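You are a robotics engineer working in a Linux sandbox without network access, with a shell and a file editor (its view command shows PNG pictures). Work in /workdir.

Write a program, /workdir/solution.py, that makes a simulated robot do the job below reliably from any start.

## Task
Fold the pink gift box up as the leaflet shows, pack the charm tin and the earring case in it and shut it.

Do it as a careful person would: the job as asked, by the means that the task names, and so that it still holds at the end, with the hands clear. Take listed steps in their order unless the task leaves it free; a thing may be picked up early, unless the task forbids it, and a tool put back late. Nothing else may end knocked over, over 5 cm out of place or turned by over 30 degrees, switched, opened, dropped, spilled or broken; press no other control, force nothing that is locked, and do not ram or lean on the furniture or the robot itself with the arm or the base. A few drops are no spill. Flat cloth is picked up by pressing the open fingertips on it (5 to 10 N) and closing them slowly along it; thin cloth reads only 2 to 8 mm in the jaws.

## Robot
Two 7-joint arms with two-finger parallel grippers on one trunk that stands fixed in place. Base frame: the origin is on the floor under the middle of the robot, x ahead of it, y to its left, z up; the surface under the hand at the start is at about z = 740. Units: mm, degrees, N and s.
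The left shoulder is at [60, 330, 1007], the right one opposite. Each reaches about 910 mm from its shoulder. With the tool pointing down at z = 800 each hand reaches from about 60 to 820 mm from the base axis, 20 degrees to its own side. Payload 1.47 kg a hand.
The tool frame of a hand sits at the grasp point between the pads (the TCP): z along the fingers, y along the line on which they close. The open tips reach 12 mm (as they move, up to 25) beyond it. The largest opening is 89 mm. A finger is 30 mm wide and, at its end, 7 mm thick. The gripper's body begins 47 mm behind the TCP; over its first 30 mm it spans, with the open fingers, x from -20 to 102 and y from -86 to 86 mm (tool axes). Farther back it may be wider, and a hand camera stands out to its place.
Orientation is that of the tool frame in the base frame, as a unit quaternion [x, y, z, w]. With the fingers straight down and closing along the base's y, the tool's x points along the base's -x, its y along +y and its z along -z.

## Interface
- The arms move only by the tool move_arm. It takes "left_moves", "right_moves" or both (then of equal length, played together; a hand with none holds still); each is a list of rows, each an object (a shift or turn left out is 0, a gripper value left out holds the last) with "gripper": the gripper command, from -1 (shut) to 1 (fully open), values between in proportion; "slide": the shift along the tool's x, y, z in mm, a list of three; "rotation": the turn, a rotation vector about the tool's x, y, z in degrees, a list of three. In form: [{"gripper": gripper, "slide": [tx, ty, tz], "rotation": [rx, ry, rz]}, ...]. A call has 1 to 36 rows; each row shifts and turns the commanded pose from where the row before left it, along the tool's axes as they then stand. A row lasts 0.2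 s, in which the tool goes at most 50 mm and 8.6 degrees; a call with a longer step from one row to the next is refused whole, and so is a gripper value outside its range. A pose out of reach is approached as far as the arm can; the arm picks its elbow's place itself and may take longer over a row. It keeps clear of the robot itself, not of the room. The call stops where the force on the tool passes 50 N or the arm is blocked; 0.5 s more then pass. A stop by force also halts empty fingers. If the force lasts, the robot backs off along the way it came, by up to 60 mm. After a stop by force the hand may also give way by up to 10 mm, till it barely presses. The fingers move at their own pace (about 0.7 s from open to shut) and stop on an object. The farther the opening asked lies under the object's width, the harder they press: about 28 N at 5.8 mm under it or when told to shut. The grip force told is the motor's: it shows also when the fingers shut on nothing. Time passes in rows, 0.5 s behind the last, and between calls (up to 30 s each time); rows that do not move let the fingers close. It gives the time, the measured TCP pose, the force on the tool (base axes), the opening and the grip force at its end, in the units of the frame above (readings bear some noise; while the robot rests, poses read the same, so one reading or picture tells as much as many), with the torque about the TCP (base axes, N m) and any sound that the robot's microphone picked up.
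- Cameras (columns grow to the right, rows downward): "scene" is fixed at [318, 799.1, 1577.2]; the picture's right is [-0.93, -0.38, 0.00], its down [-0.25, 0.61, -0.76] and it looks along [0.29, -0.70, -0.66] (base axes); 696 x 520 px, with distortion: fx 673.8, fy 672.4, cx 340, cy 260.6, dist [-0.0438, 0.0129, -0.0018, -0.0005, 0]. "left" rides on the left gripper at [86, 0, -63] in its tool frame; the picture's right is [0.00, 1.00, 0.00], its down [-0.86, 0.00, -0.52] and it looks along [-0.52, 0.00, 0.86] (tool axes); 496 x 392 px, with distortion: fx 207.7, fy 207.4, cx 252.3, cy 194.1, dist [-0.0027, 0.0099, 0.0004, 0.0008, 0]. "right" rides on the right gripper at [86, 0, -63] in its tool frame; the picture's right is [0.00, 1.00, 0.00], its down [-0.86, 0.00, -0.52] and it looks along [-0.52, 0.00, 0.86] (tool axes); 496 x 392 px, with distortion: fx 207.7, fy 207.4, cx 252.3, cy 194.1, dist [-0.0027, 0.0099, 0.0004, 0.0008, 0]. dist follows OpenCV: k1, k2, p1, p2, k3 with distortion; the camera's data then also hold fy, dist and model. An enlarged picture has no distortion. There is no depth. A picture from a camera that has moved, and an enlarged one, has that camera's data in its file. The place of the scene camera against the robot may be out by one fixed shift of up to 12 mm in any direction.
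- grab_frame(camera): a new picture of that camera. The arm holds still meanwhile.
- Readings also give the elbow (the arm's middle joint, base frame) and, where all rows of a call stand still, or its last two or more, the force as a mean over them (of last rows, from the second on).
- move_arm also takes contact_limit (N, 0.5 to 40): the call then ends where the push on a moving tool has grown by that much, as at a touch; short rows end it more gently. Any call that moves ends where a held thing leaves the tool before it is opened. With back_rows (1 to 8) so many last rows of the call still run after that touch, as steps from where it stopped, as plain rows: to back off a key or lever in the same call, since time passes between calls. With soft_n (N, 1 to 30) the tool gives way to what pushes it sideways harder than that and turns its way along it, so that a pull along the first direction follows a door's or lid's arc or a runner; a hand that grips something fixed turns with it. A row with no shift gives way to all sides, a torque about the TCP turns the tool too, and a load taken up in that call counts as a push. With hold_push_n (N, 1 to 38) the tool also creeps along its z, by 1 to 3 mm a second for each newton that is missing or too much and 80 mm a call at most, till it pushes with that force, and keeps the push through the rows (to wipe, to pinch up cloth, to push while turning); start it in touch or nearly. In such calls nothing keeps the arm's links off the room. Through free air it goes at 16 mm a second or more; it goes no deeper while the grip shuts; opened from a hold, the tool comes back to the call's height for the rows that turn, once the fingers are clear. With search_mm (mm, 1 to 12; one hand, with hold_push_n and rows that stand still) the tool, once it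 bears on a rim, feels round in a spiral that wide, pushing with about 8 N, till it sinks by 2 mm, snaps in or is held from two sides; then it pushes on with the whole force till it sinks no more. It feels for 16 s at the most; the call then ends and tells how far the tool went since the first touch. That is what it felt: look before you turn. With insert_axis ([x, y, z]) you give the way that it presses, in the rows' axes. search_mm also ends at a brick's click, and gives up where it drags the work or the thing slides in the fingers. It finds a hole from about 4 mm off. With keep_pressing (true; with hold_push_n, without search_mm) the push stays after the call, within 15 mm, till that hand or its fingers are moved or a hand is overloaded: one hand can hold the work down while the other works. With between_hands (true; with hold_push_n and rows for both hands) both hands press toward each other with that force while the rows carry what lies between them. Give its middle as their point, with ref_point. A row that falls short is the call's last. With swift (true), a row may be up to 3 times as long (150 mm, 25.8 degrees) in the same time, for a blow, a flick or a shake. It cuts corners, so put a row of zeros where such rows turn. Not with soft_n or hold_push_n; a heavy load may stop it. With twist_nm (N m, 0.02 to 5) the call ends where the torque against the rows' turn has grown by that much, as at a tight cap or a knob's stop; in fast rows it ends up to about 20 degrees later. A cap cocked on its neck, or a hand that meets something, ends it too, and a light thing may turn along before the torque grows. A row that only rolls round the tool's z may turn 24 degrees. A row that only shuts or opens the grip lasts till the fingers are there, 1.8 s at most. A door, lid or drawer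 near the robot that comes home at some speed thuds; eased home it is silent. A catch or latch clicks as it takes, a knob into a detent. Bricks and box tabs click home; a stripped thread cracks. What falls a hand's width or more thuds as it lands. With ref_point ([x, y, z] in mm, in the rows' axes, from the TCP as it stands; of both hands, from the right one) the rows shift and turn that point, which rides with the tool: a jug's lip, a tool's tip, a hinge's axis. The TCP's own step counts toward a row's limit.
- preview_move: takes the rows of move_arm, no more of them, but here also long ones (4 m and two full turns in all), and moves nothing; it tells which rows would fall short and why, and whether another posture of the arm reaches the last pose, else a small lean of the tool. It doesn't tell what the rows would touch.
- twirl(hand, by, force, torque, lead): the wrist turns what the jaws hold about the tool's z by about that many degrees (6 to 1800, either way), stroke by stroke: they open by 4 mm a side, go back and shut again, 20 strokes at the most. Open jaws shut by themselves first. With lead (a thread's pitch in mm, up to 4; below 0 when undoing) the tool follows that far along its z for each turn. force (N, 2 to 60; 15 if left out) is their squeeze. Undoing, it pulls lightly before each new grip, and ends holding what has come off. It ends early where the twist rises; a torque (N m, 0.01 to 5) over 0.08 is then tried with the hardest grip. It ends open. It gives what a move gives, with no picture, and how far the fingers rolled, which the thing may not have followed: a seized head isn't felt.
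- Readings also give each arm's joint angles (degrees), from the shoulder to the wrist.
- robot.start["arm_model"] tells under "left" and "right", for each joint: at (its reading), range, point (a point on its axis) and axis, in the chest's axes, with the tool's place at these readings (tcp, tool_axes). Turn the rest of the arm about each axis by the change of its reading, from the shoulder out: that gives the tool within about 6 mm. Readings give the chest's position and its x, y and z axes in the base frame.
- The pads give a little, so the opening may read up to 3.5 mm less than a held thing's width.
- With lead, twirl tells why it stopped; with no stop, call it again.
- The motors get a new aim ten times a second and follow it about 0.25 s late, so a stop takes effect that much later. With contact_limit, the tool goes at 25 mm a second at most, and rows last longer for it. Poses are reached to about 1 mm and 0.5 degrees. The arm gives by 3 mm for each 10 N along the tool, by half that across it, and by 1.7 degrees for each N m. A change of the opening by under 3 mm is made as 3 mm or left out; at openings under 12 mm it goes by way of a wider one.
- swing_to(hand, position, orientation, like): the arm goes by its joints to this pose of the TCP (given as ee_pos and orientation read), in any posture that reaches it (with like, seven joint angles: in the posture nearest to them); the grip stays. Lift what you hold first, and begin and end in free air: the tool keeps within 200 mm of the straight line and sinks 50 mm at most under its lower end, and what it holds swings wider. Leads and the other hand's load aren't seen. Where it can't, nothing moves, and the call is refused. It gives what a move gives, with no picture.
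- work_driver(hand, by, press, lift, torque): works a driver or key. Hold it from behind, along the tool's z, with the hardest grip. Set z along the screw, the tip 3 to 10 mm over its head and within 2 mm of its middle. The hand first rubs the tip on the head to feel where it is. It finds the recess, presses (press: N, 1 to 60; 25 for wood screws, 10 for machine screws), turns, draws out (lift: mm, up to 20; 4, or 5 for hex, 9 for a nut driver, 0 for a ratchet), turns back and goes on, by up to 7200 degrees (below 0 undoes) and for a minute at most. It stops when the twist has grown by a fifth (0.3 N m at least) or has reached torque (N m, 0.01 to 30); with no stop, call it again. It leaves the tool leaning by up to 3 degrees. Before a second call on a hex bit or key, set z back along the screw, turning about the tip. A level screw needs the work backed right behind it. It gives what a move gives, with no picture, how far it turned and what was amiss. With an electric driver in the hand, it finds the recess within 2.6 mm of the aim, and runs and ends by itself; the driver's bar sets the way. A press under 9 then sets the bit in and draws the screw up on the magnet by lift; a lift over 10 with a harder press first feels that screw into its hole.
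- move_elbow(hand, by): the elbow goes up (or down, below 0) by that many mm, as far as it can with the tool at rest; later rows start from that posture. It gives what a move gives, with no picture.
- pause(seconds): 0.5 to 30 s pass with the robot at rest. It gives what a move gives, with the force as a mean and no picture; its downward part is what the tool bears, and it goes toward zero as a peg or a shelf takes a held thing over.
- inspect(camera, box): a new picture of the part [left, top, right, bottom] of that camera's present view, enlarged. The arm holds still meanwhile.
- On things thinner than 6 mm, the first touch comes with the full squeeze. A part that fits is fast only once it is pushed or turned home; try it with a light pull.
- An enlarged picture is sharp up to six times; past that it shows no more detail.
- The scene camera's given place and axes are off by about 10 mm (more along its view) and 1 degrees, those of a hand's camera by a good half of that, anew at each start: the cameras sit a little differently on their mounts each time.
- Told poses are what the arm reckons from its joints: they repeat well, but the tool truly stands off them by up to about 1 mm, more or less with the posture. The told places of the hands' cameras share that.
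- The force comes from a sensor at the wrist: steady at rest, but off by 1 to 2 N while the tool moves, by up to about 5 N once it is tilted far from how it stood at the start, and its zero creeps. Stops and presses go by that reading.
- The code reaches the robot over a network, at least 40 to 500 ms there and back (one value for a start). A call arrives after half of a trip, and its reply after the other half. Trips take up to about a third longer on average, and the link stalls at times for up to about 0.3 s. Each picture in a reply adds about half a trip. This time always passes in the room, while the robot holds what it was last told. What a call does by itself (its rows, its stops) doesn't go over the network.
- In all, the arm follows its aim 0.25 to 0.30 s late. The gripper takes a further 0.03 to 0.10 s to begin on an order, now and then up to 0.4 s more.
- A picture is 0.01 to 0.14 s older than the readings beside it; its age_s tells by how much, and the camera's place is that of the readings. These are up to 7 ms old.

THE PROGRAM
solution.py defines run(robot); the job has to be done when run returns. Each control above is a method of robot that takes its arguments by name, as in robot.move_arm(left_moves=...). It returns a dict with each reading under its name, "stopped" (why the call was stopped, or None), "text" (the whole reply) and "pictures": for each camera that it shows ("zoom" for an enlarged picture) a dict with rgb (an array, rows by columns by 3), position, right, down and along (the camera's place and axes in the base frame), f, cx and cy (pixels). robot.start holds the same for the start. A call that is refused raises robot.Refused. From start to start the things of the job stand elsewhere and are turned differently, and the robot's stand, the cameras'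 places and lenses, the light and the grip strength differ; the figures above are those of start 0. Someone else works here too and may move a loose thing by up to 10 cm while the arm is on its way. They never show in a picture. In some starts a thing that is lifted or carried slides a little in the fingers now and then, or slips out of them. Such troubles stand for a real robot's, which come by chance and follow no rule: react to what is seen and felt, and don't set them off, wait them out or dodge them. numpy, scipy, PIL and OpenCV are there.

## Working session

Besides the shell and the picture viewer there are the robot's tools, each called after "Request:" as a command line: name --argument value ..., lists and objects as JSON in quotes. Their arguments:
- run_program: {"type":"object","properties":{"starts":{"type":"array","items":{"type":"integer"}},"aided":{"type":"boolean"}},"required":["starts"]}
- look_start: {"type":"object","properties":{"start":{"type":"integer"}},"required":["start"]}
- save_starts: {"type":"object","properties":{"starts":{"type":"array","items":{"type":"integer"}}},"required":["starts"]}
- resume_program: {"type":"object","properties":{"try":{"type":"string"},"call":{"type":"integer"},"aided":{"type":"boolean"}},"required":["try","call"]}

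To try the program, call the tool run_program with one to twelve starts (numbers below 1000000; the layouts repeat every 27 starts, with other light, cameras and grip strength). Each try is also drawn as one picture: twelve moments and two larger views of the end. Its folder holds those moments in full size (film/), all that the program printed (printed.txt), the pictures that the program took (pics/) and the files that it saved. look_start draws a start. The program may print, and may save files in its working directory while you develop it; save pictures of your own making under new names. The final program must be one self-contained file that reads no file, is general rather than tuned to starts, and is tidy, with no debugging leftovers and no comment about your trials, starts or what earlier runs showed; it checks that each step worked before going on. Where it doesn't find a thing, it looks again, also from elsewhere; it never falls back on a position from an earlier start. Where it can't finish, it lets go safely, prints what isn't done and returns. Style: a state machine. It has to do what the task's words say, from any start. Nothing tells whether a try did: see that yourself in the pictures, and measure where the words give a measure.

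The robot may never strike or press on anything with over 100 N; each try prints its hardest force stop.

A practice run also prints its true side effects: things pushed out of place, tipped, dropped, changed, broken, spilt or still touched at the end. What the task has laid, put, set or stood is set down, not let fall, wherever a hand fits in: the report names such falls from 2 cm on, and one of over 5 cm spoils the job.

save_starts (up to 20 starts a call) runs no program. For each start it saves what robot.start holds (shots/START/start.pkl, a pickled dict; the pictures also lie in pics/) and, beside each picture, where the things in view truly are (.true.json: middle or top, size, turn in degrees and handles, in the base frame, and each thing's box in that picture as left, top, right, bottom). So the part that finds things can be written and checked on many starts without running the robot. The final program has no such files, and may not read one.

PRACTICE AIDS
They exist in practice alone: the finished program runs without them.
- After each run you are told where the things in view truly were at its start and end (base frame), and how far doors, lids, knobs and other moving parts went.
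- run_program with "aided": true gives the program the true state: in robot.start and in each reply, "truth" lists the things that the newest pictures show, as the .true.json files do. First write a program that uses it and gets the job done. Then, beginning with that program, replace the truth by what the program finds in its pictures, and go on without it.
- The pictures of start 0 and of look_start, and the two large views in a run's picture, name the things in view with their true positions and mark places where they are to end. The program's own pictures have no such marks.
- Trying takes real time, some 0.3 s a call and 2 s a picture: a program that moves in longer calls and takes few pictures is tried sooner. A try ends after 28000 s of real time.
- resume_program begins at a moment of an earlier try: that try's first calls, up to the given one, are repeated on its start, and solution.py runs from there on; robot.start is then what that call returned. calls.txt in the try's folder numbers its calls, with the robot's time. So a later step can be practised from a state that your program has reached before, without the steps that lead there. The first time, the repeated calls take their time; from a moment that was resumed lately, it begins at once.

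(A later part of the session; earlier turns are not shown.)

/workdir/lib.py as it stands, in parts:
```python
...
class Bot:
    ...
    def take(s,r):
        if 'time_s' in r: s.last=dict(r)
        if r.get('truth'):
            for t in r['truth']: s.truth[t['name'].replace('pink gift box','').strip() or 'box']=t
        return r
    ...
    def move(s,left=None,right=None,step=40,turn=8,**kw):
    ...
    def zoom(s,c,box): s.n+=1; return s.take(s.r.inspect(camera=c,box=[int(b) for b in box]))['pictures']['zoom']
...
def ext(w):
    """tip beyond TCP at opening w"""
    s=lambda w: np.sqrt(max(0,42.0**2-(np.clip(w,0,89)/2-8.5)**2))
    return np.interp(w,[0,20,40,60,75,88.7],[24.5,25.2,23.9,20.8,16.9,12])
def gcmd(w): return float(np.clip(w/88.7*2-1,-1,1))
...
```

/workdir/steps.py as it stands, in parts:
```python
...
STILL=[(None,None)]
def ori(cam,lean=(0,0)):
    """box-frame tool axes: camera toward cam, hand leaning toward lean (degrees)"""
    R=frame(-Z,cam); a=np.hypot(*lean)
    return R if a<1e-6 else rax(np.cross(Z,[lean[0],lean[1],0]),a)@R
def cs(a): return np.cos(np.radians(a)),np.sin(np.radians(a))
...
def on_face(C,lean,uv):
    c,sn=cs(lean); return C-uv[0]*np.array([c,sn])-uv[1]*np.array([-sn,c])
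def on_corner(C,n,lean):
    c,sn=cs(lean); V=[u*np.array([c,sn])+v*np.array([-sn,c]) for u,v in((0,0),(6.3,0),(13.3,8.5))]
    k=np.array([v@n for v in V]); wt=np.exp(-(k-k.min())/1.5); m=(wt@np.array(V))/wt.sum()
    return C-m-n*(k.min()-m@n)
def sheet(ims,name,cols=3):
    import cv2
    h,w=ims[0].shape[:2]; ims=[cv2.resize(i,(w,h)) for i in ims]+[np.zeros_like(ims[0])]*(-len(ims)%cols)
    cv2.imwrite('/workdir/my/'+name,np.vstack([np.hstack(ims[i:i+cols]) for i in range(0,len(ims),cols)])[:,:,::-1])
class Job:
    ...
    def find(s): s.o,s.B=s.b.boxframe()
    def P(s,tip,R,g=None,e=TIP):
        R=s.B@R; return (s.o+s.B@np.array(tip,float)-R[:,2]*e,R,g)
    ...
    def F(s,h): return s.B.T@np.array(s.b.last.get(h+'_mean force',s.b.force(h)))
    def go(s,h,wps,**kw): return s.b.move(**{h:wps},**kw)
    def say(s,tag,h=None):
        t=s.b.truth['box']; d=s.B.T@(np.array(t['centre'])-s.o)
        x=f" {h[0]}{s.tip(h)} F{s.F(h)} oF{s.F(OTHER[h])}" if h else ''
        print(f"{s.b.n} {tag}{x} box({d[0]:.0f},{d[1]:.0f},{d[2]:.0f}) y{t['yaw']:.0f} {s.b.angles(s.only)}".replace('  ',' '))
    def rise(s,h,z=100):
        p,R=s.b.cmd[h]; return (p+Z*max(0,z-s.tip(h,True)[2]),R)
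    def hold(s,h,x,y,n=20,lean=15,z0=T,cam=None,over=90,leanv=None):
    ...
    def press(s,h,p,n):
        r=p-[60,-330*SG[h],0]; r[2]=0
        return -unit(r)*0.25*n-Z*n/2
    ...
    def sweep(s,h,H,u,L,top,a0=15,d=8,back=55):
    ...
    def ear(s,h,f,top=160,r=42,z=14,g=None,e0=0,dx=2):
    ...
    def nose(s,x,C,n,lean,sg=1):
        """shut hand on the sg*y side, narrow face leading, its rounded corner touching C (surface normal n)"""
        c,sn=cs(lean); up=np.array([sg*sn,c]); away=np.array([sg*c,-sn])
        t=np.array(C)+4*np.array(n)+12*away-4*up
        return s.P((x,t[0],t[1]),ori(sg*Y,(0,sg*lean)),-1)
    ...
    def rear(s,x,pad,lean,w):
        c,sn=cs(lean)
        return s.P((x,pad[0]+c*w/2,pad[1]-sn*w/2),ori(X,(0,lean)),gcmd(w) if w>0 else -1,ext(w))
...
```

View /workdir/my/leaf.jpg

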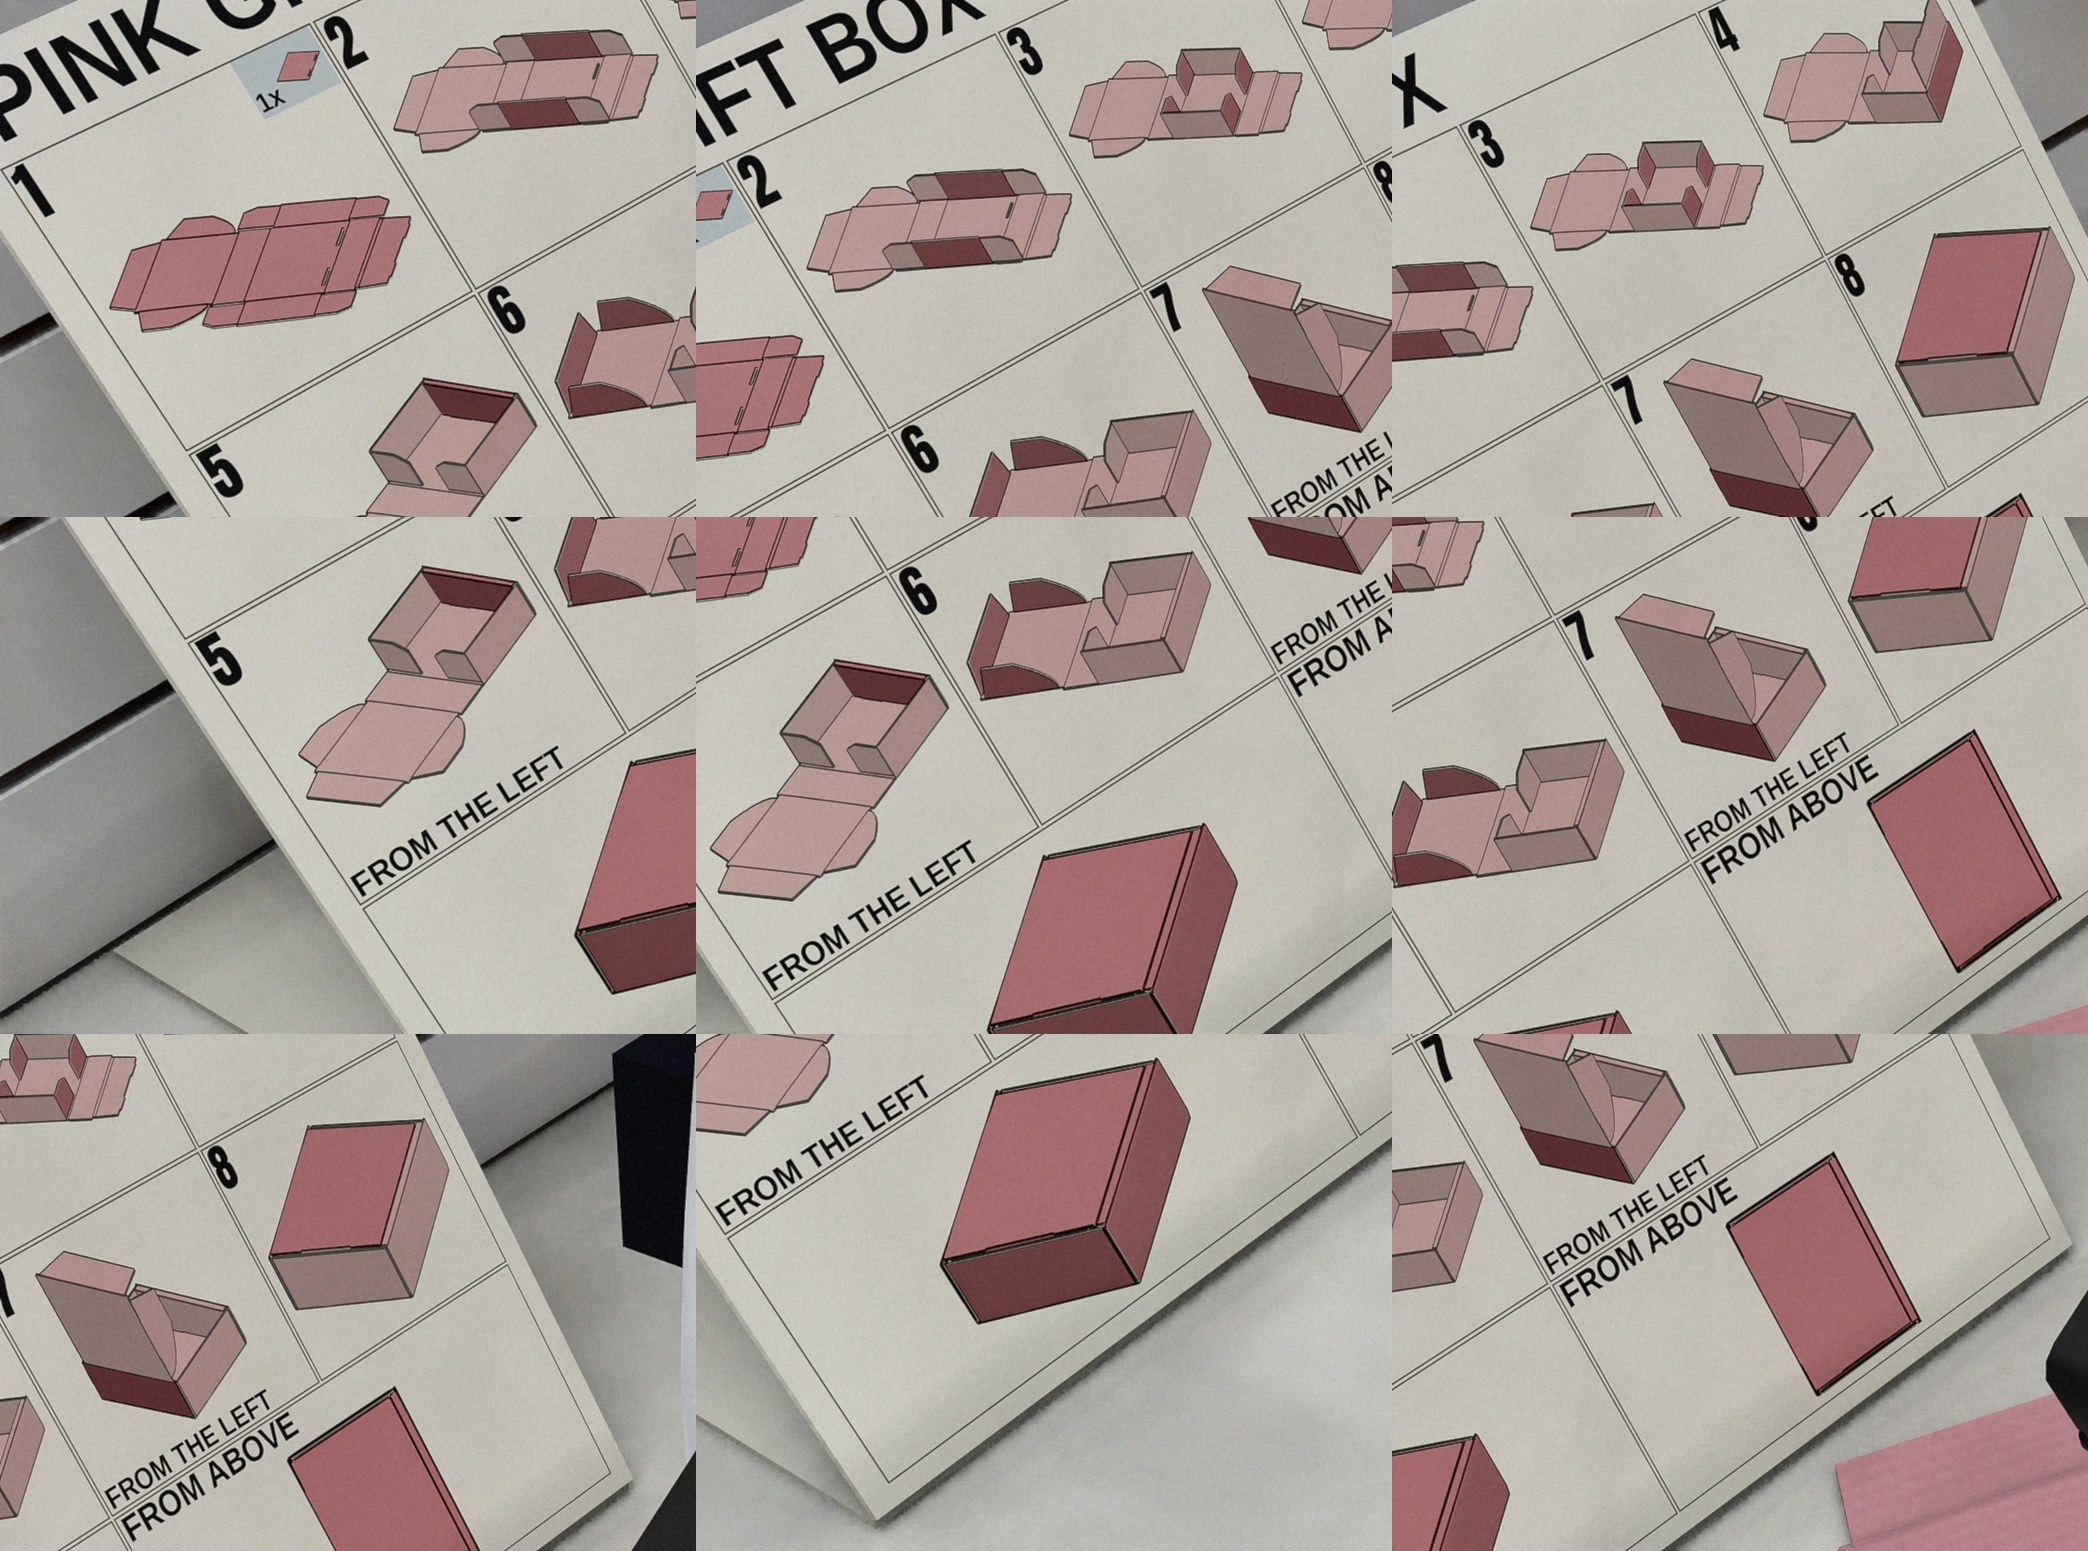

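View /workdir/runs/030_start21/film/02_368s.png

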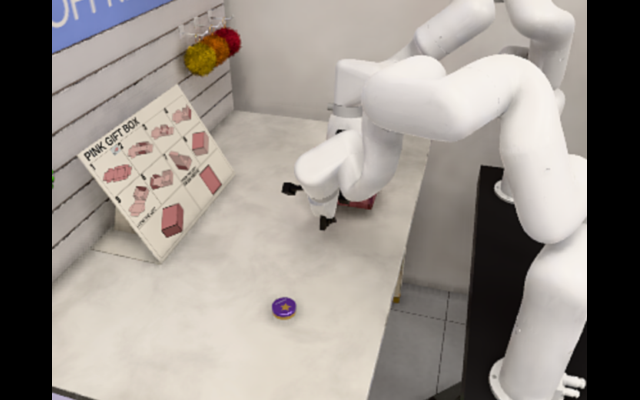

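```bash
cd /workdir; cat runs/029_start21/solution.py; tail -20 runs/029_start21/printed.txt; cat runs/028_start21/solution.py; tail -20 runs/028_start21/printed.txt
```

```text
import sys; sys.path.insert(0,'/workdir')
from steps import *
def run(robot):
    j=Job(robot); j.only='BW LID LLW RLW LF'; b=j.b; h='right'; ims=[]
    j.lid1()
    ims.append(b.zoom('scene',(250,130,490,310))['rgb'])
    sheet(ims,'s1.jpg',1)
1 behind l[ 0.4 224.1 36.6] F[-0.7 -0.8 0. ] oF[ 1.6 -2. 17. ] box(0,0,1) y1 BW=26 LLW=90 LID=5 LF=57 RLW=90
2 up l[ 0.1 53.7 153.7] F[-1.1 -0.3 0.2] oF[ 1.4 -2.3 16.9] box(0,0,2) y1 BW=88 LLW=90 LID=13 LF=57 RLW=90
3 45 l[ 0.2 29.5 93.4] F[-0.6 -0.3 2.2] oF[ 1.3 -2.4 16.8] box(0,0,1) y1 BW=90 LLW=90 LID=43 LF=57 RLW=90
import sys; sys.path.insert(0,'/workdir')
from steps import *
def run(robot):
    j=Job(robot); j.only='BW LID LLW RLW LF LBE RBE'; b=j.b; h='right'; ims=[]
    j.go('right',[j.P((0,-70,100),ori(X-Y)),j.P((0,-70,100),ori(-Y))])
    j.hold('right',0,-63,n=22,cam=-Y,leanv=(0,-28),z0=49)
    for g in(1,-1): j.ear('left',1,top=179,z=22,g=g,e0=65,dx=0)
    j.back()
    b.grab('scene')
3 hold r[ -0.4 -65.2 53.7] F[-0.1 -0.3 22.4] oF[-0.2 -0.2 -0.1] box(0,0,2) y0 LBE=80 LLW=90 LF=60 RBE=78 RLW=90
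5 ear l[61. 23.3 21.1] F[-4.1 2.4 1. ] oF[ 0.9 -0.9 21.4] box(1,0,2) y-1 LBE=80 LLW=90 LF=60 RBE=172 RLW=90
7 free l[ 68.2 107.  84.6] F[-0.4 -0.5 -0.1] oF[ 0.5 -1.2 21.6] box(1,0,2) y-1 LBE=80 LLW=90 LF=60 RBE=91 RLW=90
9 ear l[-61.7 23.  22.1] F[ 3.6 1.8 -0.2] oF[-0.9 -2.1 22.1] box(-2,0,2) y1 LBE=172 LLW=90 LF=60 RBE=91 RLW=90
11 free l[-69.6 106.3 83.9] F[-0.7 -0.1 0.1] oF[-0.4 -1.8 21.4] box(-2,0,2) y1 LBE=92 LLW=90 LF=60 RBE=91 RLW=90
13 pinch 3.1 l[ -0.3 246.  14.9] F[-1.  2.  0.2] oF[ 0.1 -2. 20.4] box(-2,0,1) y1 LBE=92 LLW=90 LF=70 RBE=91 RLW=90
14 up l[ 0.5 88.8 182. ] F[4.3 1.1 1.6] oF[ 0.6 -2.6 18.6] box(-3,1,1) y2 BW=69 LBE=92 LLW=90 LID=15 LF=48 RBE=91 RLW=90
15 down l[ 0.7 208.5 116.2] F[1.8 3.8 2.6] oF[ 0.4 -3. 18.2] box(-2,2,1) y1 BW=29 LBE=92 LLW=90 LID=10 LF=57 RBE=91 RLW=90
16 free l[ -1. 200.5 176.5] F[-0.5 -0.3 -0.1] oF[ 0.5 -2.6 18. ] box(-2,2,1) y1 BW=26 LBE=92 LLW=90 LID=5 LF=57 RBE=91 RLW=90
```

```bash
cd /workdir; cat >> steps.py <<'EOF'
    def back2(s,h='left',f0=90):
        d=lambda a:np.array(cs(a))
        def Q(b,l,f,w=0,r=18,off=0):
            a=b+l+f; t=np.array([66.5,1.35])+51.15*d(b)+122.95*d(b+l)+r*d(a)+off*d(a-90)
            return s.P((0,t[0],t[1]),ori(X,(0,90-a)),gcmd(w) if w else -1,ext(w))
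        s.go(h,[s.rise(h,90),Q(0,0,f0,40,r=90),Q(0,0,f0,40)])
        s.go(h,[Q(0,0,f0,20),Q(0,0,f0)]+STILL*3); s.say(f'pinch {s.b.last[h+"_width"]}',h)
        W=[(4,2,88),(10,4,86),(18,6,84),(28,8,82),(38,8,81),(47,8,80)]
        s.go(h,[Q(*w) for w in W]+STILL); s.say('up',h)
        s.go(h,[Q(*w) for w in[(38,6,83),(28,4,87),(20,2,90)]]+STILL); s.say('down',h)
        s.go(h,[Q(20,2,90,40)]*3+[Q(20,2,90,40,r=75)]); s.say('free',h)
    def corner_hold(s,h,n=22,lean=20,x=0):
        c,sn=cs(lean); R=ori(-Y,(0,-lean)); t=np.array([x,-66.5-6*c,53.85-6*sn])
        s.go(h,[s.rise(h,95),s.P(t+Z*45,R,-1),s.P(t+Z*6,R)])
        q=s.P(t,R); s.go(h,[q,(q[0]+s.press(h,q[0],n*1.3),q[1])]+STILL*2,step=3)
        for _ in range(3):
            miss=n-s.F(h)[2]
            if miss<3: break
            p,Rr=s.b.cmd[h]; s.go(h,[(p+s.press(h,p,miss*1.5),Rr)]+STILL*2,step=3)
        s.find(); s.say('hold',h); s.held=q
EOF
cat > solution.py <<'EOF'
import sys; sys.path.insert(0,'/workdir')
from steps import *
def run(robot):
    j=Job(robot); j.only='BW LID LLW RLW LF LBE RBE'; b=j.b; ims=[]
    j.say('start','left'); j.say('','right')
    j.go('right',[j.rise('right',110),j.P((0,-70,110),ori(X-Y)),j.P((0,-70,110),ori(-Y))])
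    j.go('left',[j.rise('left',100),j.P((0,300,100),ori(Y),-1)])
    j.hold('right',0,145,n=25,cam=-Y,leanv=(0,-25))
    j.sweep('left',(0,240.6),Y,43.5,178,a0=40,back=70)
    j.go('left',[j.rise('left',100)])
    j.corner_hold('right')
    for g in(1,-1): j.ear('left',1,top=179,z=22,g=g,e0=65,dx=0)
    j.back2()
EOF
```

```text
(no output)
```

Request:
resume_program --try "runs/025_start21" --call 136 --aided true

```text
start 21: the program ran to its end; ended at 366 s after 24 calls; force stops 0; side effects: set box roll is still touched; picture: runs/031_start21/film.png
truly, at the start (base frame, mm): pink gift box middle [529.0, 27.0, 741.0], turned -97.0 degrees; charm tin middle [531.0, 275.0, 748.0], turned 51.0 degrees; pink gift box inside top [531.0, 27.0, 743.0], turned -97.0 degrees; earring case middle [484.0, -339.0, 748.0], turned -147.0 degrees; pink gift box left front ear middle [451.0, 144.0, 741.0], turned to -0.0 degrees (shut 90.0, open 0.0); pink gift box right front ear middle [424.0, -68.0, 741.0], turned to -0.0 degrees (shut 90.0, open 0.0); pink gift box left side middle [543.0, 133.0, 741.0], turned to -0.0 degrees (shut 90.0, open 0.0); pink gift box wall top middle [409.0, 42.0, 741.0], turned to -0.0 degrees (shut 90.0, open 0.0); pink gift box right side middle [516.0, -80.0, 741.0], turned to -0.0 degrees (shut 90.0, open 0.0); pink gift box front wall middle [438.0, 38.0, 741.0], turned to -0.0 degrees (shut 90.0, open 0.0); pink gift box inner wall middle [381.0, 45.0, 741.0], turned to -0.0 degrees (shut 90.0, open 0.0); pink gift box right back ear middle [607.0, -91.0, 741.0], turned to 0.0 degrees (shut 90.0, open 0.0); pink gift box left back ear middle [634.0, 121.0, 741.0], turned to 0.0 degrees (shut 90.0,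 open 0.0); pink gift box back wall middle [621.0, 15.0, 741.0], turned to -0.0 degrees (shut 90.0, open 0.0); pink gift box right lid wing middle [698.0, -91.0, 741.0], turned to 0.0 degrees (shut 90.0, open 0.0); pink gift box left lid wing middle [722.0, 99.0, 741.0], turned to 0.0 degrees (shut 90.0, open 0.0)
truly, at the end (base frame, mm): pink gift box middle [515.0, -98.0, 742.0], turned 0.0 degrees; charm tin middle [531.0, 275.0, 748.0], turned 51.0 degrees; pink gift box inside top [515.0, -96.0, 743.0], turned 0.0 degrees; earring case middle [484.0, -339.0, 748.0], turned -147.0 degrees; pink gift box wall top middle [515.0, -162.0, 793.0], turned to 78.4 degrees (shut 90.0, open 0.0); pink gift box front wall middle [515.0, -165.0, 767.0], turned to 89.6 degrees (shut 90.0, open 0.0); pink gift box inner wall middle [515.0, -158.0, 769.0], turned to 100.6 degrees (shut 90.0, open 0.0); pink gift box lid flap middle [516.0, 134.0, 799.0], turned to 90.3 degrees (shut 90.0, open 0.0); pink gift box right side middle [597.0, -98.0, 767.0], turned to 88.7 degrees (shut 90.0, open 0.0); pink gift box left side middle [433.0, -98.0, 767.0], turned to 88.7 degrees (shut 90.0, open 0.0); pink gift box lid middle [516.0, 79.0, 766.0], turned to -0.1 degrees (shut 90.0, open 0.0); pink gift box left lid wing middle [439.0, 78.0, 785.0], turned to 90.0 degrees (shut 90.0, open 0.0); pink gift box right lid wing middle [593.0, 77.0, 785.0], turned to 90.3 degrees (shut 90.0, open 0.0); pink gift box right back ear middle [569.0, -35.0, 768.0], turned to 90.8 degrees (shut 90.0, open 0.0); pink gift box left back ear middle [462.0, -35.0, 768.0], turned to 91.7 degrees (shut 90.0, open 0.0); pink gift box back wall middle [516.0, -6.0, 747.0], turned to 12.4 degrees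 (shut 90.0, open 0.0)
truly, parts that move: pink gift box left front ear turns from 90 (shut) to 0 (open) degrees: -0 at the start, -0 to -0 on the way, -0 at the end; pink gift box right front ear turns from 90 (shut) to 0 (open) degrees: -0 at the start, -0 to -0 on the way, -0 at the end; pink gift box left side turns from 90 (shut) to 0 (open) degrees: -0 at the start, -0 to 88.7 on the way, 88.7 at the end; pink gift box wall top turns from 90 (shut) to 0 (open) degrees: -0 at the start, -0 to 78.4 on the way, 78.4 at the end; pink gift box right side turns from 90 (shut) to 0 (open) degrees: -0 at the start, -0 to 88.7 on the way, 88.7 at the end; pink gift box front wall turns from 90 (shut) to 0 (open) degrees: -0 at the start, -0 to 89.6 on the way, 89.6 at the end; pink gift box inner wall turns from 90 (shut) to 0 (open) degrees: -0 at the start, -0 to 100.7 on the way, 100.6 at the end; pink gift box right back ear turns from 90 (shut) to 0 (open) degrees: 0 at the start, 0 to 172 on the way, 90.8 at the end
0 start l[ 3.1 300.4 89.9] F[-0.3 -0.1 -0.3] oF[ 0.4 -0.2 0.3] box(0,0,2) y0 LBE=80 LLW=90 LF=60 RBE=78 RLW=90
0 r[ -5.2 161.5 101.2] F[ 0.4 -0.2 0.3] oF[-0.3 -0.1 -0.3] box(0,0,2) y0 LBE=80 LLW=90 LF=60 RBE=78 RLW=90
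5 hold r[ -0.7 145.6  8.7] F[ 0.1 3.2 25.8] oF[-0.3 -0.4 -0. ] box(0,0,1) y0 LBE=80 LLW=90 LF=60 RBE=78 RLW=90
7 swept l[ 0.2 217.9  7.4] F[-4.3 4.8 11. ] oF[ 0.4 3.4 25.5] box(0,0,1) y0 LBE=80 LLW=90 LF=172 RBE=78 RLW=90
8 free l[ -0.3 279.8 30.2] F[-0.2 -0.1 0.1] oF[-0.2 3. 26.1] box(0,0,2) y0 LBE=80 LLW=90 LF=91 RBE=78 RLW=90
11 hold r[ 2. -69.7 52.1] F[ 0.6 -0.2 23.9] oF[-0.4 -0.3 0.1] box(0,0,2) y0 LBE=80 LLW=90 LF=91 RBE=78 RLW=90
13 ear l[61.8 22.5 21.1] F[-3.5 1.6 0.4] oF[ 1. -1. 23.7] box(1,-1,2) y-1 LBE=80 LLW=90 LF=91 RBE=172 RLW=90
15 free l[ 68.2 107.  84.8] F[-0.2 -0.4 -0.3] oF[ 1.1 -0.9 23.6] box(1,-1,2) y-1 LBE=80 LLW=90 LF=91 RBE=91 RLW=90
17 ear l[-59.3 23.5 22.7] F[4.4 3.4 0.5] oF[-1. -1.9 25.4] box(0,-1,2) y0 LBE=172 LLW=90 LF=91 RBE=91 RLW=90
19 free l[-68.9 106.7 85.3] F[-0.5 -0.3 -0.5] oF[-0.9 -1.9 24.7] box(0,-1,2) y0 LBE=92 LLW=90 LF=91 RBE=91 RLW=90
21 pinch 3.1 l[ 0.2 239.8 20.6] F[-2.3 -0.9 1.8] oF[-0.7 -1.7 25.1] box(0,-1,2) y0 LBE=92 LLW=90 LF=90 RBE=91 RLW=90
22 up l[ -0.1 159.2 153. ] F[-0.7 1.6 0.7] oF[-0.6 -1.8 24.8] box(0,-1,3) y0 BW=40 LBE=92 LLW=90 LID=14 LF=80 RBE=91 RLW=90
23 down l[ 0. 220.7 82.5] F[1.2 1.1 0.2] oF[-0.6 -1.8 24.8] box(0,-1,2) y0 BW=19 LBE=92 LLW=90 LID=3 LF=90 RBE=91 RLW=90
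24 free l[ -0.4 199. 134.9] F[-0.4 -0.1 -0.3] oF[-0.2 -1.4 24.3] box(0,-1,2) y0 BW=12 LBE=92 LLW=90 LF=90 RBE=91 RLW=90
```

```bash
cd /workdir; cat >> steps.py <<'EOF'
    def lid3(s,h='left',lam=42):
        M=np.array([-1,1]); d=lambda a:np.array(cs(a))
        def lid(b,l,r): n=d(b+l-90); return np.array([66.5,1.35])+51.15*d(b)+r*d(b+l)+1.35*n,n
        def Q(b,l,r,w=0,out=0):
            C,n=lid(b,l,r); return s.rear(0,on_corner((C+n*out)*M,n*M,lam)*M,lam,w)
        E=lambda b,l,v: s.rear(0,on_face(lid(b,l,123)[0]*M,lam,(13.3,v))*M,lam,0)
        q=E(12,0,26)
        s.go(h,[(s.b.cmd[h][0]+s.B@Y*90,None),(q[0]+s.B@Y*50+Z*60,q[1],-1),(q[0]+s.B@Y*25,q[1]),q]); s.say('behind',h)
        s.go(h,[E(b,l,v) for b,l,v in((16,2,26),(22,4,25),(30,6,24),(38,7,22))]+STILL); s.say('38',h)
        s.go(h,[Q(b,10,108) for b in (44,52,60,68,76,84,90)]+STILL); s.say('up',h)
        s.go(h,[Q(90,l,r) for l,r in((17,100),(22,88),(28,76),(36,66),(45,58))]+STILL); s.say('45',h)
    def lid4(s,h='left',lam=42):
        M=np.array([-1,1]); d=lambda a:np.array(cs(a)); o=OTHER[h]
        def Q(l,r,lean,w=None):
            n=d(l); C=np.array([66.5,52.5])+r*d(90+l)+1.35*n; p=on_corner(C*M,n*M,lean)*M
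            return s.rear(0,p,lean,(68-p[0])/cs(lean)[0] if w is None else w)
        s.go(h,[Q(45,58,lam,w) for w in np.linspace(4,64,10)]+STILL); s.say('open',h)
        s.go(h,[Q(52,58,lam,70),Q(58,58,lam,72),Q(62,58,lam,74),Q(62,58,lam)]+STILL*2); s.say(f'62 {s.b.last[h+"_width"]}',h)
        N=lambda y,z: s.nose(0,(y,z),(-1,0),20,-1)
        s.go(o,[s.held,N(-68,64),N(-76,76)]+STILL,step=10); s.say('let go',o)
        s.go(h,[Q(66,58,lam)]+STILL); s.say(f'66 {s.b.last[h+"_width"]}',h)
        s.go(o,[N(-66,76),N(-56,75),N(-47,74)]+STILL); s.say('tuck',o); s.say('',h)
        s.b.move(**{h:[Q(70,58,38),Q(75,58,34)]+STILL,o:[N(-50,68),N(-53,63)]+STILL}); s.say('in',o); s.say('',h)
        s.go(o,[N(-70,66),N(-85,75)]); s.say('off',o)
        for l,lean in((80,28),(86,22),(91,17),(94,17)):
            s.go(h,[Q(l,58,lean)]*2+STILL); s.say('down',h)
        p,R=s.b.cmd[h]; s.go(h,[(p+s.B@Y*4+Z*10,R),(p+s.B@Y*6+Z*60,R)]+STILL*3); s.say('free',h)
EOF
cat > solution.py <<'EOF'
import sys; sys.path.insert(0,'/workdir')
from steps import *
def run(robot):
    j=Job(robot); j.only='BW LID LLW RLW LF'; b=j.b; ims=[]
    c,sn=cs(20); j.held=j.P((0,-66.5-6*c,53.85-6*sn),ori(-Y,(0,-20)))
    j.b.cmd['right']=(j.held[0]+j.press('right',j.held[0],30),j.held[1])
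    j.lid3(); j.lid4()
    j.go('left',[j.P((0,250,200),ori(X))]); b.take(robot.pause(seconds=20)); j.say('end')
    ims.append(b.zoom('scene',(280,170,440,290))['rgb'])
    sheet(ims,'s1.jpg',1)
EOF
tail -2 runs/031_start21/calls.txt
```

```text
159 364.4 s move_arm
160 366.4 s move_arm
```

Request:
resume_program --try "runs/031_start21" --call 160 --aided true

```text
start 21: the program ran to its end; ended at 418 s after 19 calls; force stops 0; side effects: none; picture: runs/032_start21/film.png
truly, at the start (base frame, mm): pink gift box middle [529.0, 27.0, 741.0], turned -97.0 degrees; charm tin middle [531.0, 275.0, 748.0], turned 51.0 degrees; pink gift box inside top [531.0, 27.0, 743.0], turned -97.0 degrees; earring case middle [484.0, -339.0, 748.0], turned -147.0 degrees; pink gift box left front ear middle [451.0, 144.0, 741.0], turned to -0.0 degrees (shut 90.0, open 0.0); pink gift box right front ear middle [424.0, -68.0, 741.0], turned to -0.0 degrees (shut 90.0, open 0.0); pink gift box left side middle [543.0, 133.0, 741.0], turned to -0.0 degrees (shut 90.0, open 0.0); pink gift box wall top middle [409.0, 42.0, 741.0], turned to -0.0 degrees (shut 90.0, open 0.0); pink gift box right side middle [516.0, -80.0, 741.0], turned to -0.0 degrees (shut 90.0, open 0.0); pink gift box front wall middle [438.0, 38.0, 741.0], turned to -0.0 degrees (shut 90.0, open 0.0); pink gift box inner wall middle [381.0, 45.0, 741.0], turned to -0.0 degrees (shut 90.0, open 0.0); pink gift box right back ear middle [607.0, -91.0, 741.0], turned to 0.0 degrees (shut 90.0, open 0.0); pink gift box left back ear middle [634.0, 121.0, 741.0], turned to 0.0 degrees (shut 90.0, open 0.0); pink gift box back wall middle [621.0, 15.0, 741.0], turned to -0.0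 degrees (shut 90.0, open 0.0); pink gift box right lid wing middle [698.0, -91.0, 741.0], turned to 0.0 degrees (shut 90.0, open 0.0); pink gift box left lid wing middle [722.0, 99.0, 741.0], turned to 0.0 degrees (shut 90.0, open 0.0)
truly, at the end (base frame, mm): pink gift box middle [514.0, -109.0, 741.0], turned 1.0 degrees; charm tin middle [531.0, 275.0, 748.0], turned 51.0 degrees; earring case middle [484.0, -339.0, 748.0], turned -147.0 degrees; pink gift box wall top middle [514.0, -172.0, 793.0], turned to 78.4 degrees (shut 90.0, open 0.0); pink gift box front wall middle [515.0, -176.0, 767.0], turned to 89.6 degrees (shut 90.0, open 0.0); pink gift box inner wall middle [514.0, -169.0, 769.0], turned to 100.6 degrees (shut 90.0, open 0.0); pink gift box left front ear middle [462.0, -173.0, 767.0], turned to 89.6 degrees (shut 90.0, open 0.0); pink gift box right side middle [596.0, -108.0, 767.0], turned to 89.6 degrees (shut 90.0, open 0.0); pink gift box left side middle [432.0, -110.0, 767.0], turned to 89.6 degrees (shut 90.0, open 0.0); pink gift box lid flap middle [513.0, -58.0, 896.0], turned to 91.4 degrees (shut 90.0, open 0.0); pink gift box right lid wing middle [590.0, -42.0, 840.0], turned to 90.3 degrees (shut 90.0, open 0.0); pink gift box right back ear middle [566.0, -45.0, 767.0], turned to 88.6 degrees (shut 90.0, open 0.0); pink gift box left lid wing middle [436.0, -44.0, 840.0], turned to 90.0 degrees (shut 90.0, open 0.0); pink gift box lid middle [513.0, -24.0, 841.0], turned to 51.6 degrees (shut 90.0, open 0.0); pink gift box left back ear middle [460.0, -46.0, 767.0], turned to 88.6 degrees (shut 90.0, open 0.0); pink gift box back wall middle [513.0, -26.0, 762.0], turned to 51.2 degrees (shut 90.0, open 0.0)
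truly, parts that move: pink gift box left front ear turns from 90 (shut) to 0 (open) degrees: -0 at the start, -0 to 89.6 on the way, 89.6 at the end; pink gift box right front ear turns from 90 (shut) to 0 (open) degrees: -0 at the start, -0 to -0 on the way, -0 at the end; pink gift box left side turns from 90 (shut) to 0 (open) degrees: -0 at the start, -0 to 89.6 on the way, 89.6 at the end; pink gift box wall top turns from 90 (shut) to 0 (open) degrees: -0 at the start, -0 to 78.4 on the way, 78.4 at the end; pink gift box right side turns from 90 (shut) to 0 (open) degrees: -0 at the start, -0 to 89.6 on the way, 89.6 at the end; pink gift box front wall turns from 90 (shut) to 0 (open) degrees: -0 at the start, -0 to 89.6 on the way, 89.6 at the end; pink gift box inner wall turns from 90 (shut) to 0 (open) degrees: -0 at the start, -0 to 100.7 on the way, 100.6 at the end; pink gift box right back ear turns from 90 (shut) to 0 (open) degrees: 0 at the start, 0 to 172 on the way, 88.6 at the end
1 behind l[ 0.6 229.9  7.7] F[-0.7 -0.8 0.5] oF[-0.3 -1.5 24.6] box(0,0,2) y0 BW=12 LLW=90 LF=90 RLW=90
2 38 l[ 0.5 190.  94.4] F[-0.9 0. -0.6] oF[-0.3 -3.2 24.5] box(0,0,4) y0 BW=34 LLW=90 LID=8 LF=90 RLW=90
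3 up l[ 0.5 54.4 153.3] F[-1. -0.1 -0.1] oF[-0.1 -2.7 24.8] box(0,0,4) y0 BW=89 LLW=90 LID=9 LF=90 RLW=90
4 45 l[ 1.4 29.8 92.6] F[-0.9 -0.3 2.2] oF[ 0.2 -1.4 24.5] box(0,0,1) y0 BW=90 LLW=90 LID=44 LF=90 RLW=90
5 open l[ 1.3 53.3 71.6] F[0.2 0.6 1.4] oF[ 0.1 -1.4 24.7] box(0,0,2) y0 BW=90 LLW=90 LID=44 LF=90 RLW=90
6 62 68.9 l[ 1.8 43.8 58.2] F[-1.2 1.3 1.9] oF[ 0.1 -1.7 24.5] box(0,0,2) y0 BW=90 LLW=90 LID=60 LF=91 RLW=90
7 let go r[ 1.9 -85.  69.3] F[-0.1 -0.5 -0.3] oF[-0.7 -0.8 2.1] box(0,-2,1) y0 BW=90 LLW=90 LID=60 LF=91 RLW=90
8 66 72.3 l[ 1.9 41.6 53.9] F[-0.5 -0.5 1.7] oF[-0.1 -0.4 -0.3] box(0,-3,1) y0 BW=90 LLW=90 LID=63 LF=91 RLW=90
9 tuck r[ 2.1 -56.2 67.2] F[-0.3 -1.7 -0.5] oF[-0.6 0.  1.4] box(0,-3,1) y0 BW=90 LLW=90 LID=63 LF=126 RLW=90
9 l[ 1.8 41.9 53.8] F[-0.6 0.  1.4] oF[-0.3 -1.7 -0.5] box(0,-3,1) y0 BW=90 LLW=90 LID=63 LF=126 RLW=90
10 in r[ 2.1 -62.3 56.3] F[ 0.2 -0.9 -0.5] oF[-0.8 0.1 3.5] box(1,-3,1) y0 BW=90 LLW=90 LID=72 LF=122 RLW=90
10 l[ 2. 40. 50.6] F[-0.8 0.1 3.5] oF[ 0.2 -0.9 -0.5] box(1,-3,1) y0 BW=90 LLW=90 LID=72 LF=122 RLW=90
11 off r[ 1.6 -93.8 68.4] F[-0.3 -0.3 -0.4] oF[-0.9 0.  2.5] box(1,-3,1) y0 BW=90 LLW=90 LID=73 LF=99 RLW=90
12 down l[ 0.9 39. 49.5] F[-0.4 -0.3 1.1] oF[-0.3 -0.4 -0.5] box(-1,-5,1) y0 BW=90 LLW=90 LID=77 LF=98 RLW=90
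13 down l[ 0.3 37.8 46.1] F[-0.9 -0.4 2.2] oF[-0.3 -0.4 -0.5] box(-1,-5,1) y0 BW=90 LLW=90 LID=85 LF=95 RLW=90
14 down l[ 1. 37.8 44.3] F[-0.5 -1.  2.5] oF[-0.3 -0.4 -0.5] box(-1,-5,1) y0 BW=89 LLW=90 LID=91 LF=91 RLW=90
15 down l[ 1. 38. 41.3] F[-0.6 -1.2 3.2] oF[-0.3 -0.4 -0.5] box(-1,-5,1) y0 BW=90 LLW=90 LID=93 LF=91 RLW=90
16 free l[ 0.4 43.8 100.1] F[-0.4 -0.3 0.4] oF[-0.3 -0.4 -0.6] box(-1,-11,1) y1 BW=78 LLW=90 LID=58 LF=92 RLW=90
17 end box(-1,-11,1) y1 BW=51 LLW=90 LID=52 LF=91 RLW=90
```

```bash
cd /workdir; cat > solution.py <<'EOF'
import sys; sys.path.insert(0,'/workdir')
from steps import *
def run(robot):
    j=Job(robot); j.only='BW LID LLW RLW LF'; b=j.b; ims=[]
    for k in ('box','lid','lid flap','inner wall'): print(b.truth.get(k))
    h='right'; R=ori(-Y,(0,-10))
    j.go(h,[j.P((0,-80,80),R,-1),j.P((0,-38,70),R),j.P((0,-38,58),R)]+STILL); j.say('over',h)
    for z in (54,52,50,47,44,40,36):
        j.go(h,[j.P((0,-38,z),R)]+STILL*2); j.say('press',h)
    p,Rl=b.cmd['left']; j.go('left',[(p+j.B@Y*4+Z*10,Rl),(p+j.B@Y*6+Z*60,Rl)]+STILL*3); j.say('free','left')
    ims.append(b.zoom('left',(60,60,420,360))['rgb'])
    j.go(h,[j.P((0,-38,56),R),j.P((0,-38,62),R)]+STILL*3,step=4); j.say('up',h)
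    j.go(h,[j.P((0,-38,110),R)]+STILL*3,step=8); j.say('up',h)
    sheet(ims,'s1.jpg',1)
EOF
```

```text
(no output)
```

Request:
resume_program --try "runs/032_start21" --call 174 --aided true

```text
start 21: the program ran to its end; ended at 409 s after 12 calls; force stops 0; side effects: set box lid is still touched; picture: runs/033_start21/film.png
truly, at the start (base frame, mm): pink gift box middle [529.0, 27.0, 741.0], turned -97.0 degrees; charm tin middle [531.0, 275.0, 748.0], turned 51.0 degrees; pink gift box inside top [531.0, 27.0, 743.0], turned -97.0 degrees; earring case middle [484.0, -339.0, 748.0], turned -147.0 degrees; pink gift box left front ear middle [451.0, 144.0, 741.0], turned to -0.0 degrees (shut 90.0, open 0.0); pink gift box right front ear middle [424.0, -68.0, 741.0], turned to -0.0 degrees (shut 90.0, open 0.0); pink gift box left side middle [543.0, 133.0, 741.0], turned to -0.0 degrees (shut 90.0, open 0.0); pink gift box wall top middle [409.0, 42.0, 741.0], turned to -0.0 degrees (shut 90.0, open 0.0); pink gift box right side middle [516.0, -80.0, 741.0], turned to -0.0 degrees (shut 90.0, open 0.0); pink gift box front wall middle [438.0, 38.0, 741.0], turned to -0.0 degrees (shut 90.0, open 0.0); pink gift box inner wall middle [381.0, 45.0, 741.0], turned to -0.0 degrees (shut 90.0, open 0.0); pink gift box right back ear middle [607.0, -91.0, 741.0], turned to 0.0 degrees (shut 90.0, open 0.0); pink gift box left back ear middle [634.0, 121.0, 741.0], turned to 0.0 degrees (shut 90.0, open 0.0); pink gift box back wall middle [621.0, 15.0, 741.0], turned to -0.0 degrees (shut 90.0, open 0.0); pink gift box right lid wing middle [698.0, -91.0, 741.0], turned to 0.0 degrees (shut 90.0, open 0.0); pink gift box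 left lid wing middle [722.0, 99.0, 741.0], turned to 0.0 degrees (shut 90.0, open 0.0)
truly, at the end (base frame, mm): pink gift box middle [516.0, -101.0, 741.0], turned 0.0 degrees; charm tin middle [531.0, 275.0, 748.0], turned 51.0 degrees; earring case middle [484.0, -339.0, 748.0], turned -147.0 degrees; pink gift box lid flap middle [516.0, -148.0, 831.0], turned to 91.3 degrees (shut 90.0, open 0.0); pink gift box lid middle [516.0, -84.0, 821.0], turned to 67.9 degrees (shut 90.0, open 0.0); pink gift box wall top middle [516.0, -165.0, 793.0], turned to 78.4 degrees (shut 90.0, open 0.0); pink gift box back wall middle [516.0, -32.0, 767.0], turned to 84.2 degrees (shut 90.0, open 0.0); pink gift box right lid wing middle [593.0, -96.0, 806.0], turned to 90.2 degrees (shut 90.0, open 0.0); pink gift box inner wall middle [516.0, -161.0, 769.0], turned to 100.6 degrees (shut 90.0, open 0.0); pink gift box left lid wing middle [439.0, -95.0, 806.0], turned to 90.0 degrees (shut 90.0, open 0.0); pink gift box front wall middle [516.0, -168.0, 767.0], turned to 89.6 degrees (shut 90.0, open 0.0); pink gift box right back ear middle [569.0, -38.0, 767.0], turned to 89.2 degrees (shut 90.0, open 0.0); pink gift box left back ear middle [463.0, -38.0, 767.0], turned to 89.2 degrees (shut 90.0, open 0.0); pink gift box right front ear middle [568.0, -165.0, 767.0], turned to 89.6 degrees (shut 90.0, open 0.0); pink gift box right side middle [598.0, -101.0, 767.0], turned to 89.6 degrees (shut 90.0, open 0.0); pink gift box left side middle [434.0, -101.0, 767.0], turned to 89.6 degrees (shut 90.0, open 0.0)
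truly, parts that move: pink gift box left front ear turns from 90 (shut) to 0 (open) degrees: -0 at the start, -0 to -0 on the way, -0 at the end; pink gift box right front ear turns from 90 (shut) to 0 (open) degrees: -0 at the start, -0 to 89.6 on the way, 89.6 at the end; pink gift box left side turns from 90 (shut) to 0 (open) degrees: -0 at the start, -0 to 89.7 on the way, 89.6 at the end; pink gift box wall top turns from 90 (shut) to 0 (open) degrees: -0 at the start, -0 to 78.4 on the way, 78.4 at the end; pink gift box right side turns from 90 (shut) to 0 (open) degrees: -0 at the start, -0 to 89.6 on the way, 89.6 at the end; pink gift box front wall turns from 90 (shut) to 0 (open) degrees: -0 at the start, -0 to 90.5 on the way, 89.6 at the end; pink gift box inner wall turns from 90 (shut) to 0 (open) degrees: -0 at the start, -0 to 100.6 on the way, 100.6 at the end; pink gift box right back ear turns from 90 (shut) to 0 (open) degrees: 0 at the start, 0 to 91.2 on the way, 89.2 at the end
{'name': 'pink gift box', 'centre': [514.0, -103.0, 741.0], 'size': [163.0, 133.0, 3.0], 'yaw': 0.0, 'tilt': 0, 'foot_top_z': [740.0, 743.0]}
{'name': 'pink gift box lid', 'centre': [514.0, -98.0, 792.0], 'moves': 'turns', 'axis': [1.0, 0.0, 0.0], 'pivot': [514.0, -36.0, 792.0], 'now': 90.8, 'shut_open': [90.0, 0.0]}
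{'name': 'pink gift box lid flap', 'centre': [514.0, -158.0, 771.0], 'handles': [[514.0, -158.0, 757.0]], 'moves': 'turns', 'axis': [1.0, 0.0, 0.0], 'pivot': [514.0, -159.0, 792.0], 'now': 90.9, 'shut_open': [90.0, 0.0]}
{'name': 'pink gift box inner wall', 'centre': [514.0, -163.0, 769.0], 'handles': [[514.0, -162.0, 752.0]], 'moves': 'turns', 'axis': [-1.0, 0.0, 0.0], 'pivot': [514.0, -163.0, 794.0], 'now': 100.6, 'shut_open': [90.0, 0.0]}
1 over r[ 0.5 -38.2 57.7] F[-0.2 -0.6 -0.4] oF[-0.2 -0.8 2.2] box(0,0,1) y0 BW=89 LLW=90 LID=91 LF=91 RLW=90
2 press r[ 0.5 -38.2 53.9] F[-0. -0.3 0.1] oF[-0.2 -0.8 1.4] box(0,0,1) y0 BW=89 LLW=90 LID=92 LF=91 RLW=90
3 press r[ 0.6 -38.5 51.9] F[-0.3 -0.3 0.7] oF[-0.5 -0.6 0.1] box(0,0,1) y0 BW=89 LLW=90 LID=93 LF=91 RLW=90
4 press r[ 0.6 -38.6 50.4] F[-0.1 -0.5 0.6] oF[-0.5 -0.5 0.1] box(0,0,1) y0 BW=90 LLW=90 LID=93 LF=91 RLW=90
5 press r[ 0.7 -38.6 49.8] F[-2.1 -0.7 5.3] oF[-0.5 -0.5 0.1] box(0,0,1) y0 BW=90 LLW=90 LID=94 LF=91 RLW=90
6 press r[ 0.8 -38.5 49.5] F[-4.8 -1.1 11.2] oF[-0.5 -0.5 0.1] box(0,0,1) y0 BW=89 LLW=90 LID=94 LF=91 RLW=90
7 press r[ 2.4 -37.9 49.1] F[-5.8 -1.1 19.1] oF[-0.5 -0.5 0.1] box(2,1,1) y0 BW=89 LLW=90 LID=94 LF=90 RLW=90
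8 press r[ 2.6 -37.9 49. ] F[-9.5 -1.6 28.1] oF[-0.5 -0.5 0.1] box(2,1,1) y0 BW=89 LLW=90 LID=94 LF=90 RLW=90
9 free l[ 2.4 49.9 104.2] F[-0.6 -0.4 0.2] oF[-7.2 -1.2 26.8] box(3,1,1) y0 BW=90 LLW=90 LID=94 LF=90 RLW=90
11 up r[ 0.4 -38.5 61.9] F[-0.3 -0.8 0.3] oF[-0.4 -0.4 0.1] box(2,1,1) y0 BW=87 LLW=90 LID=90 LF=90 RLW=90
12 up r[ 0.6 -38.3 110.4] F[-0.5 -0.5 -0. ] oF[-0.5 -0.3 0.2] box(2,2,1) y0 BW=84 LLW=90 LID=68 LF=91 RLW=90
```

```bash
cd /workdir
cat >> steps.py <<'EOF'
    def lid5(s,h='left',lam=42,top=110,leave=57):
        M=np.array([-1,1]); d=lambda a:np.array(cs(a)); o=OTHER[h]
        def Q(l,r,lean,w=None):
            n=d(l); C=np.array([66.5,52.5])+r*d(90+l)+1.35*n; p=on_corner(C*M,n*M,lean)*M
            return s.rear(0,p,lean,(68-p[0])/cs(lean)[0] if w is None else w)
        def N(l,f,r,out=0):
            n=d(l+f); C=np.array([66.5,52.5])+122.95*d(90+l)+r*d(90+l+f)+(1.35+out)*n
            return s.nose(0,C,n,25,-1)
        s.go(h,[Q(45,58,lam,w) for w in np.linspace(4,64,10)]+STILL); s.say('open',h)
        s.go(h,[Q(52,58,lam,70),Q(leave+1,58,lam,73),Q(leave+1,58,lam)]+STILL*2); s.say(f'62 {s.b.last[h+"_width"]}',h)
        F=lambda y,z: s.nose(0,(y,z),(-1,0),25,-1)
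        s.go(o,[s.held,F(-68,64),F(-92,70),F(-96,105),N(leave,57,30,14)]+STILL,step=12); s.say('let go',o)
        s.b.move(**{h:[Q(leave+2,58,lam),Q(62,58,lam),Q(64,58,lam),Q(66,58,lam),Q(68,58,lam)]+STILL,o:[N(leave,57,30),N(60,70,30),N(62,85,30),N(64,98,28),N(66,top,26)]+STILL}); s.say('tuck',o); s.say('',h)
        s.b.move(**{h:[Q(72,58,38),Q(77,58,34)]+STILL,o:[N(70,top,22),N(75,top-3,17)]+STILL}); s.say('in',o); s.say('',h)
        s.go(o,[F(-70,68),F(-85,75)]); s.say('off',o)
        for l,lean in((82,28),(88,22),(93,17),(96,17)):
            s.go(h,[Q(l,58,lean)]*2+STILL); s.say('down',h)
        p,R=s.b.cmd[h]; s.go(h,[(p+s.B@Y*4+Z*10,R),(p+s.B@Y*6+Z*60,R)]+STILL*3); s.say('free',h)
EOF
cat > solution.py <<'EOF'
import sys; sys.path.insert(0,'/workdir')
from steps import *
def run(robot):
    j=Job(robot); j.only='BW LID LLW RLW LF'; b=j.b; ims=[]
    j.go('right',[j.rise('right',110),j.P((0,-70,110),ori(X-Y)),j.P((0,-70,110),ori(-Y))])
    j.corner_hold('right',lean=25)
    for g in(1,-1): j.ear('left',1,top=179,z=22,g=g,e0=65,dx=0)
    j.back2(f0=66)
    j.lid3(); j.lid5()
    j.go('left',[j.P((0,250,200),ori(X))])
    for _ in range(3): b.take(robot.pause(seconds=30)); j.say('end'); print([b.truth[k]['now'] for k in ('back wall','lid','lid flap')])
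    ims.append(b.zoom('scene',(280,170,440,290))['rgb'])
    sheet(ims,'s1.jpg',1)
EOF
python - <<'EOF'
import re
s=open('/workdir/steps.py').read()
s=s.replace("W=[(4,2,88),(10,4,86),(18,6,84),(28,8,82),(38,8,81),(47,8,80)]","W=[(b,l,f0-k) for b,l,k in[(4,2,2),(10,4,4),(18,6,6),(28,8,8),(38,8,9),(50,10,10)]]")
s=s.replace("[(38,6,83),(28,4,87),(20,2,90)]]","[(38,6,f0-9),(28,4,f0-8),(20,2,f0-7)]]").replace("[Q(20,2,90,40)]*3+[Q(20,2,90,40,r=75)]","[Q(20,2,f0-7,40)]*3+[Q(20,2,f0-7,40,r=75)]")
open('/workdir/steps.py','w').write(s)
EOF
```

```text
(no output)
```

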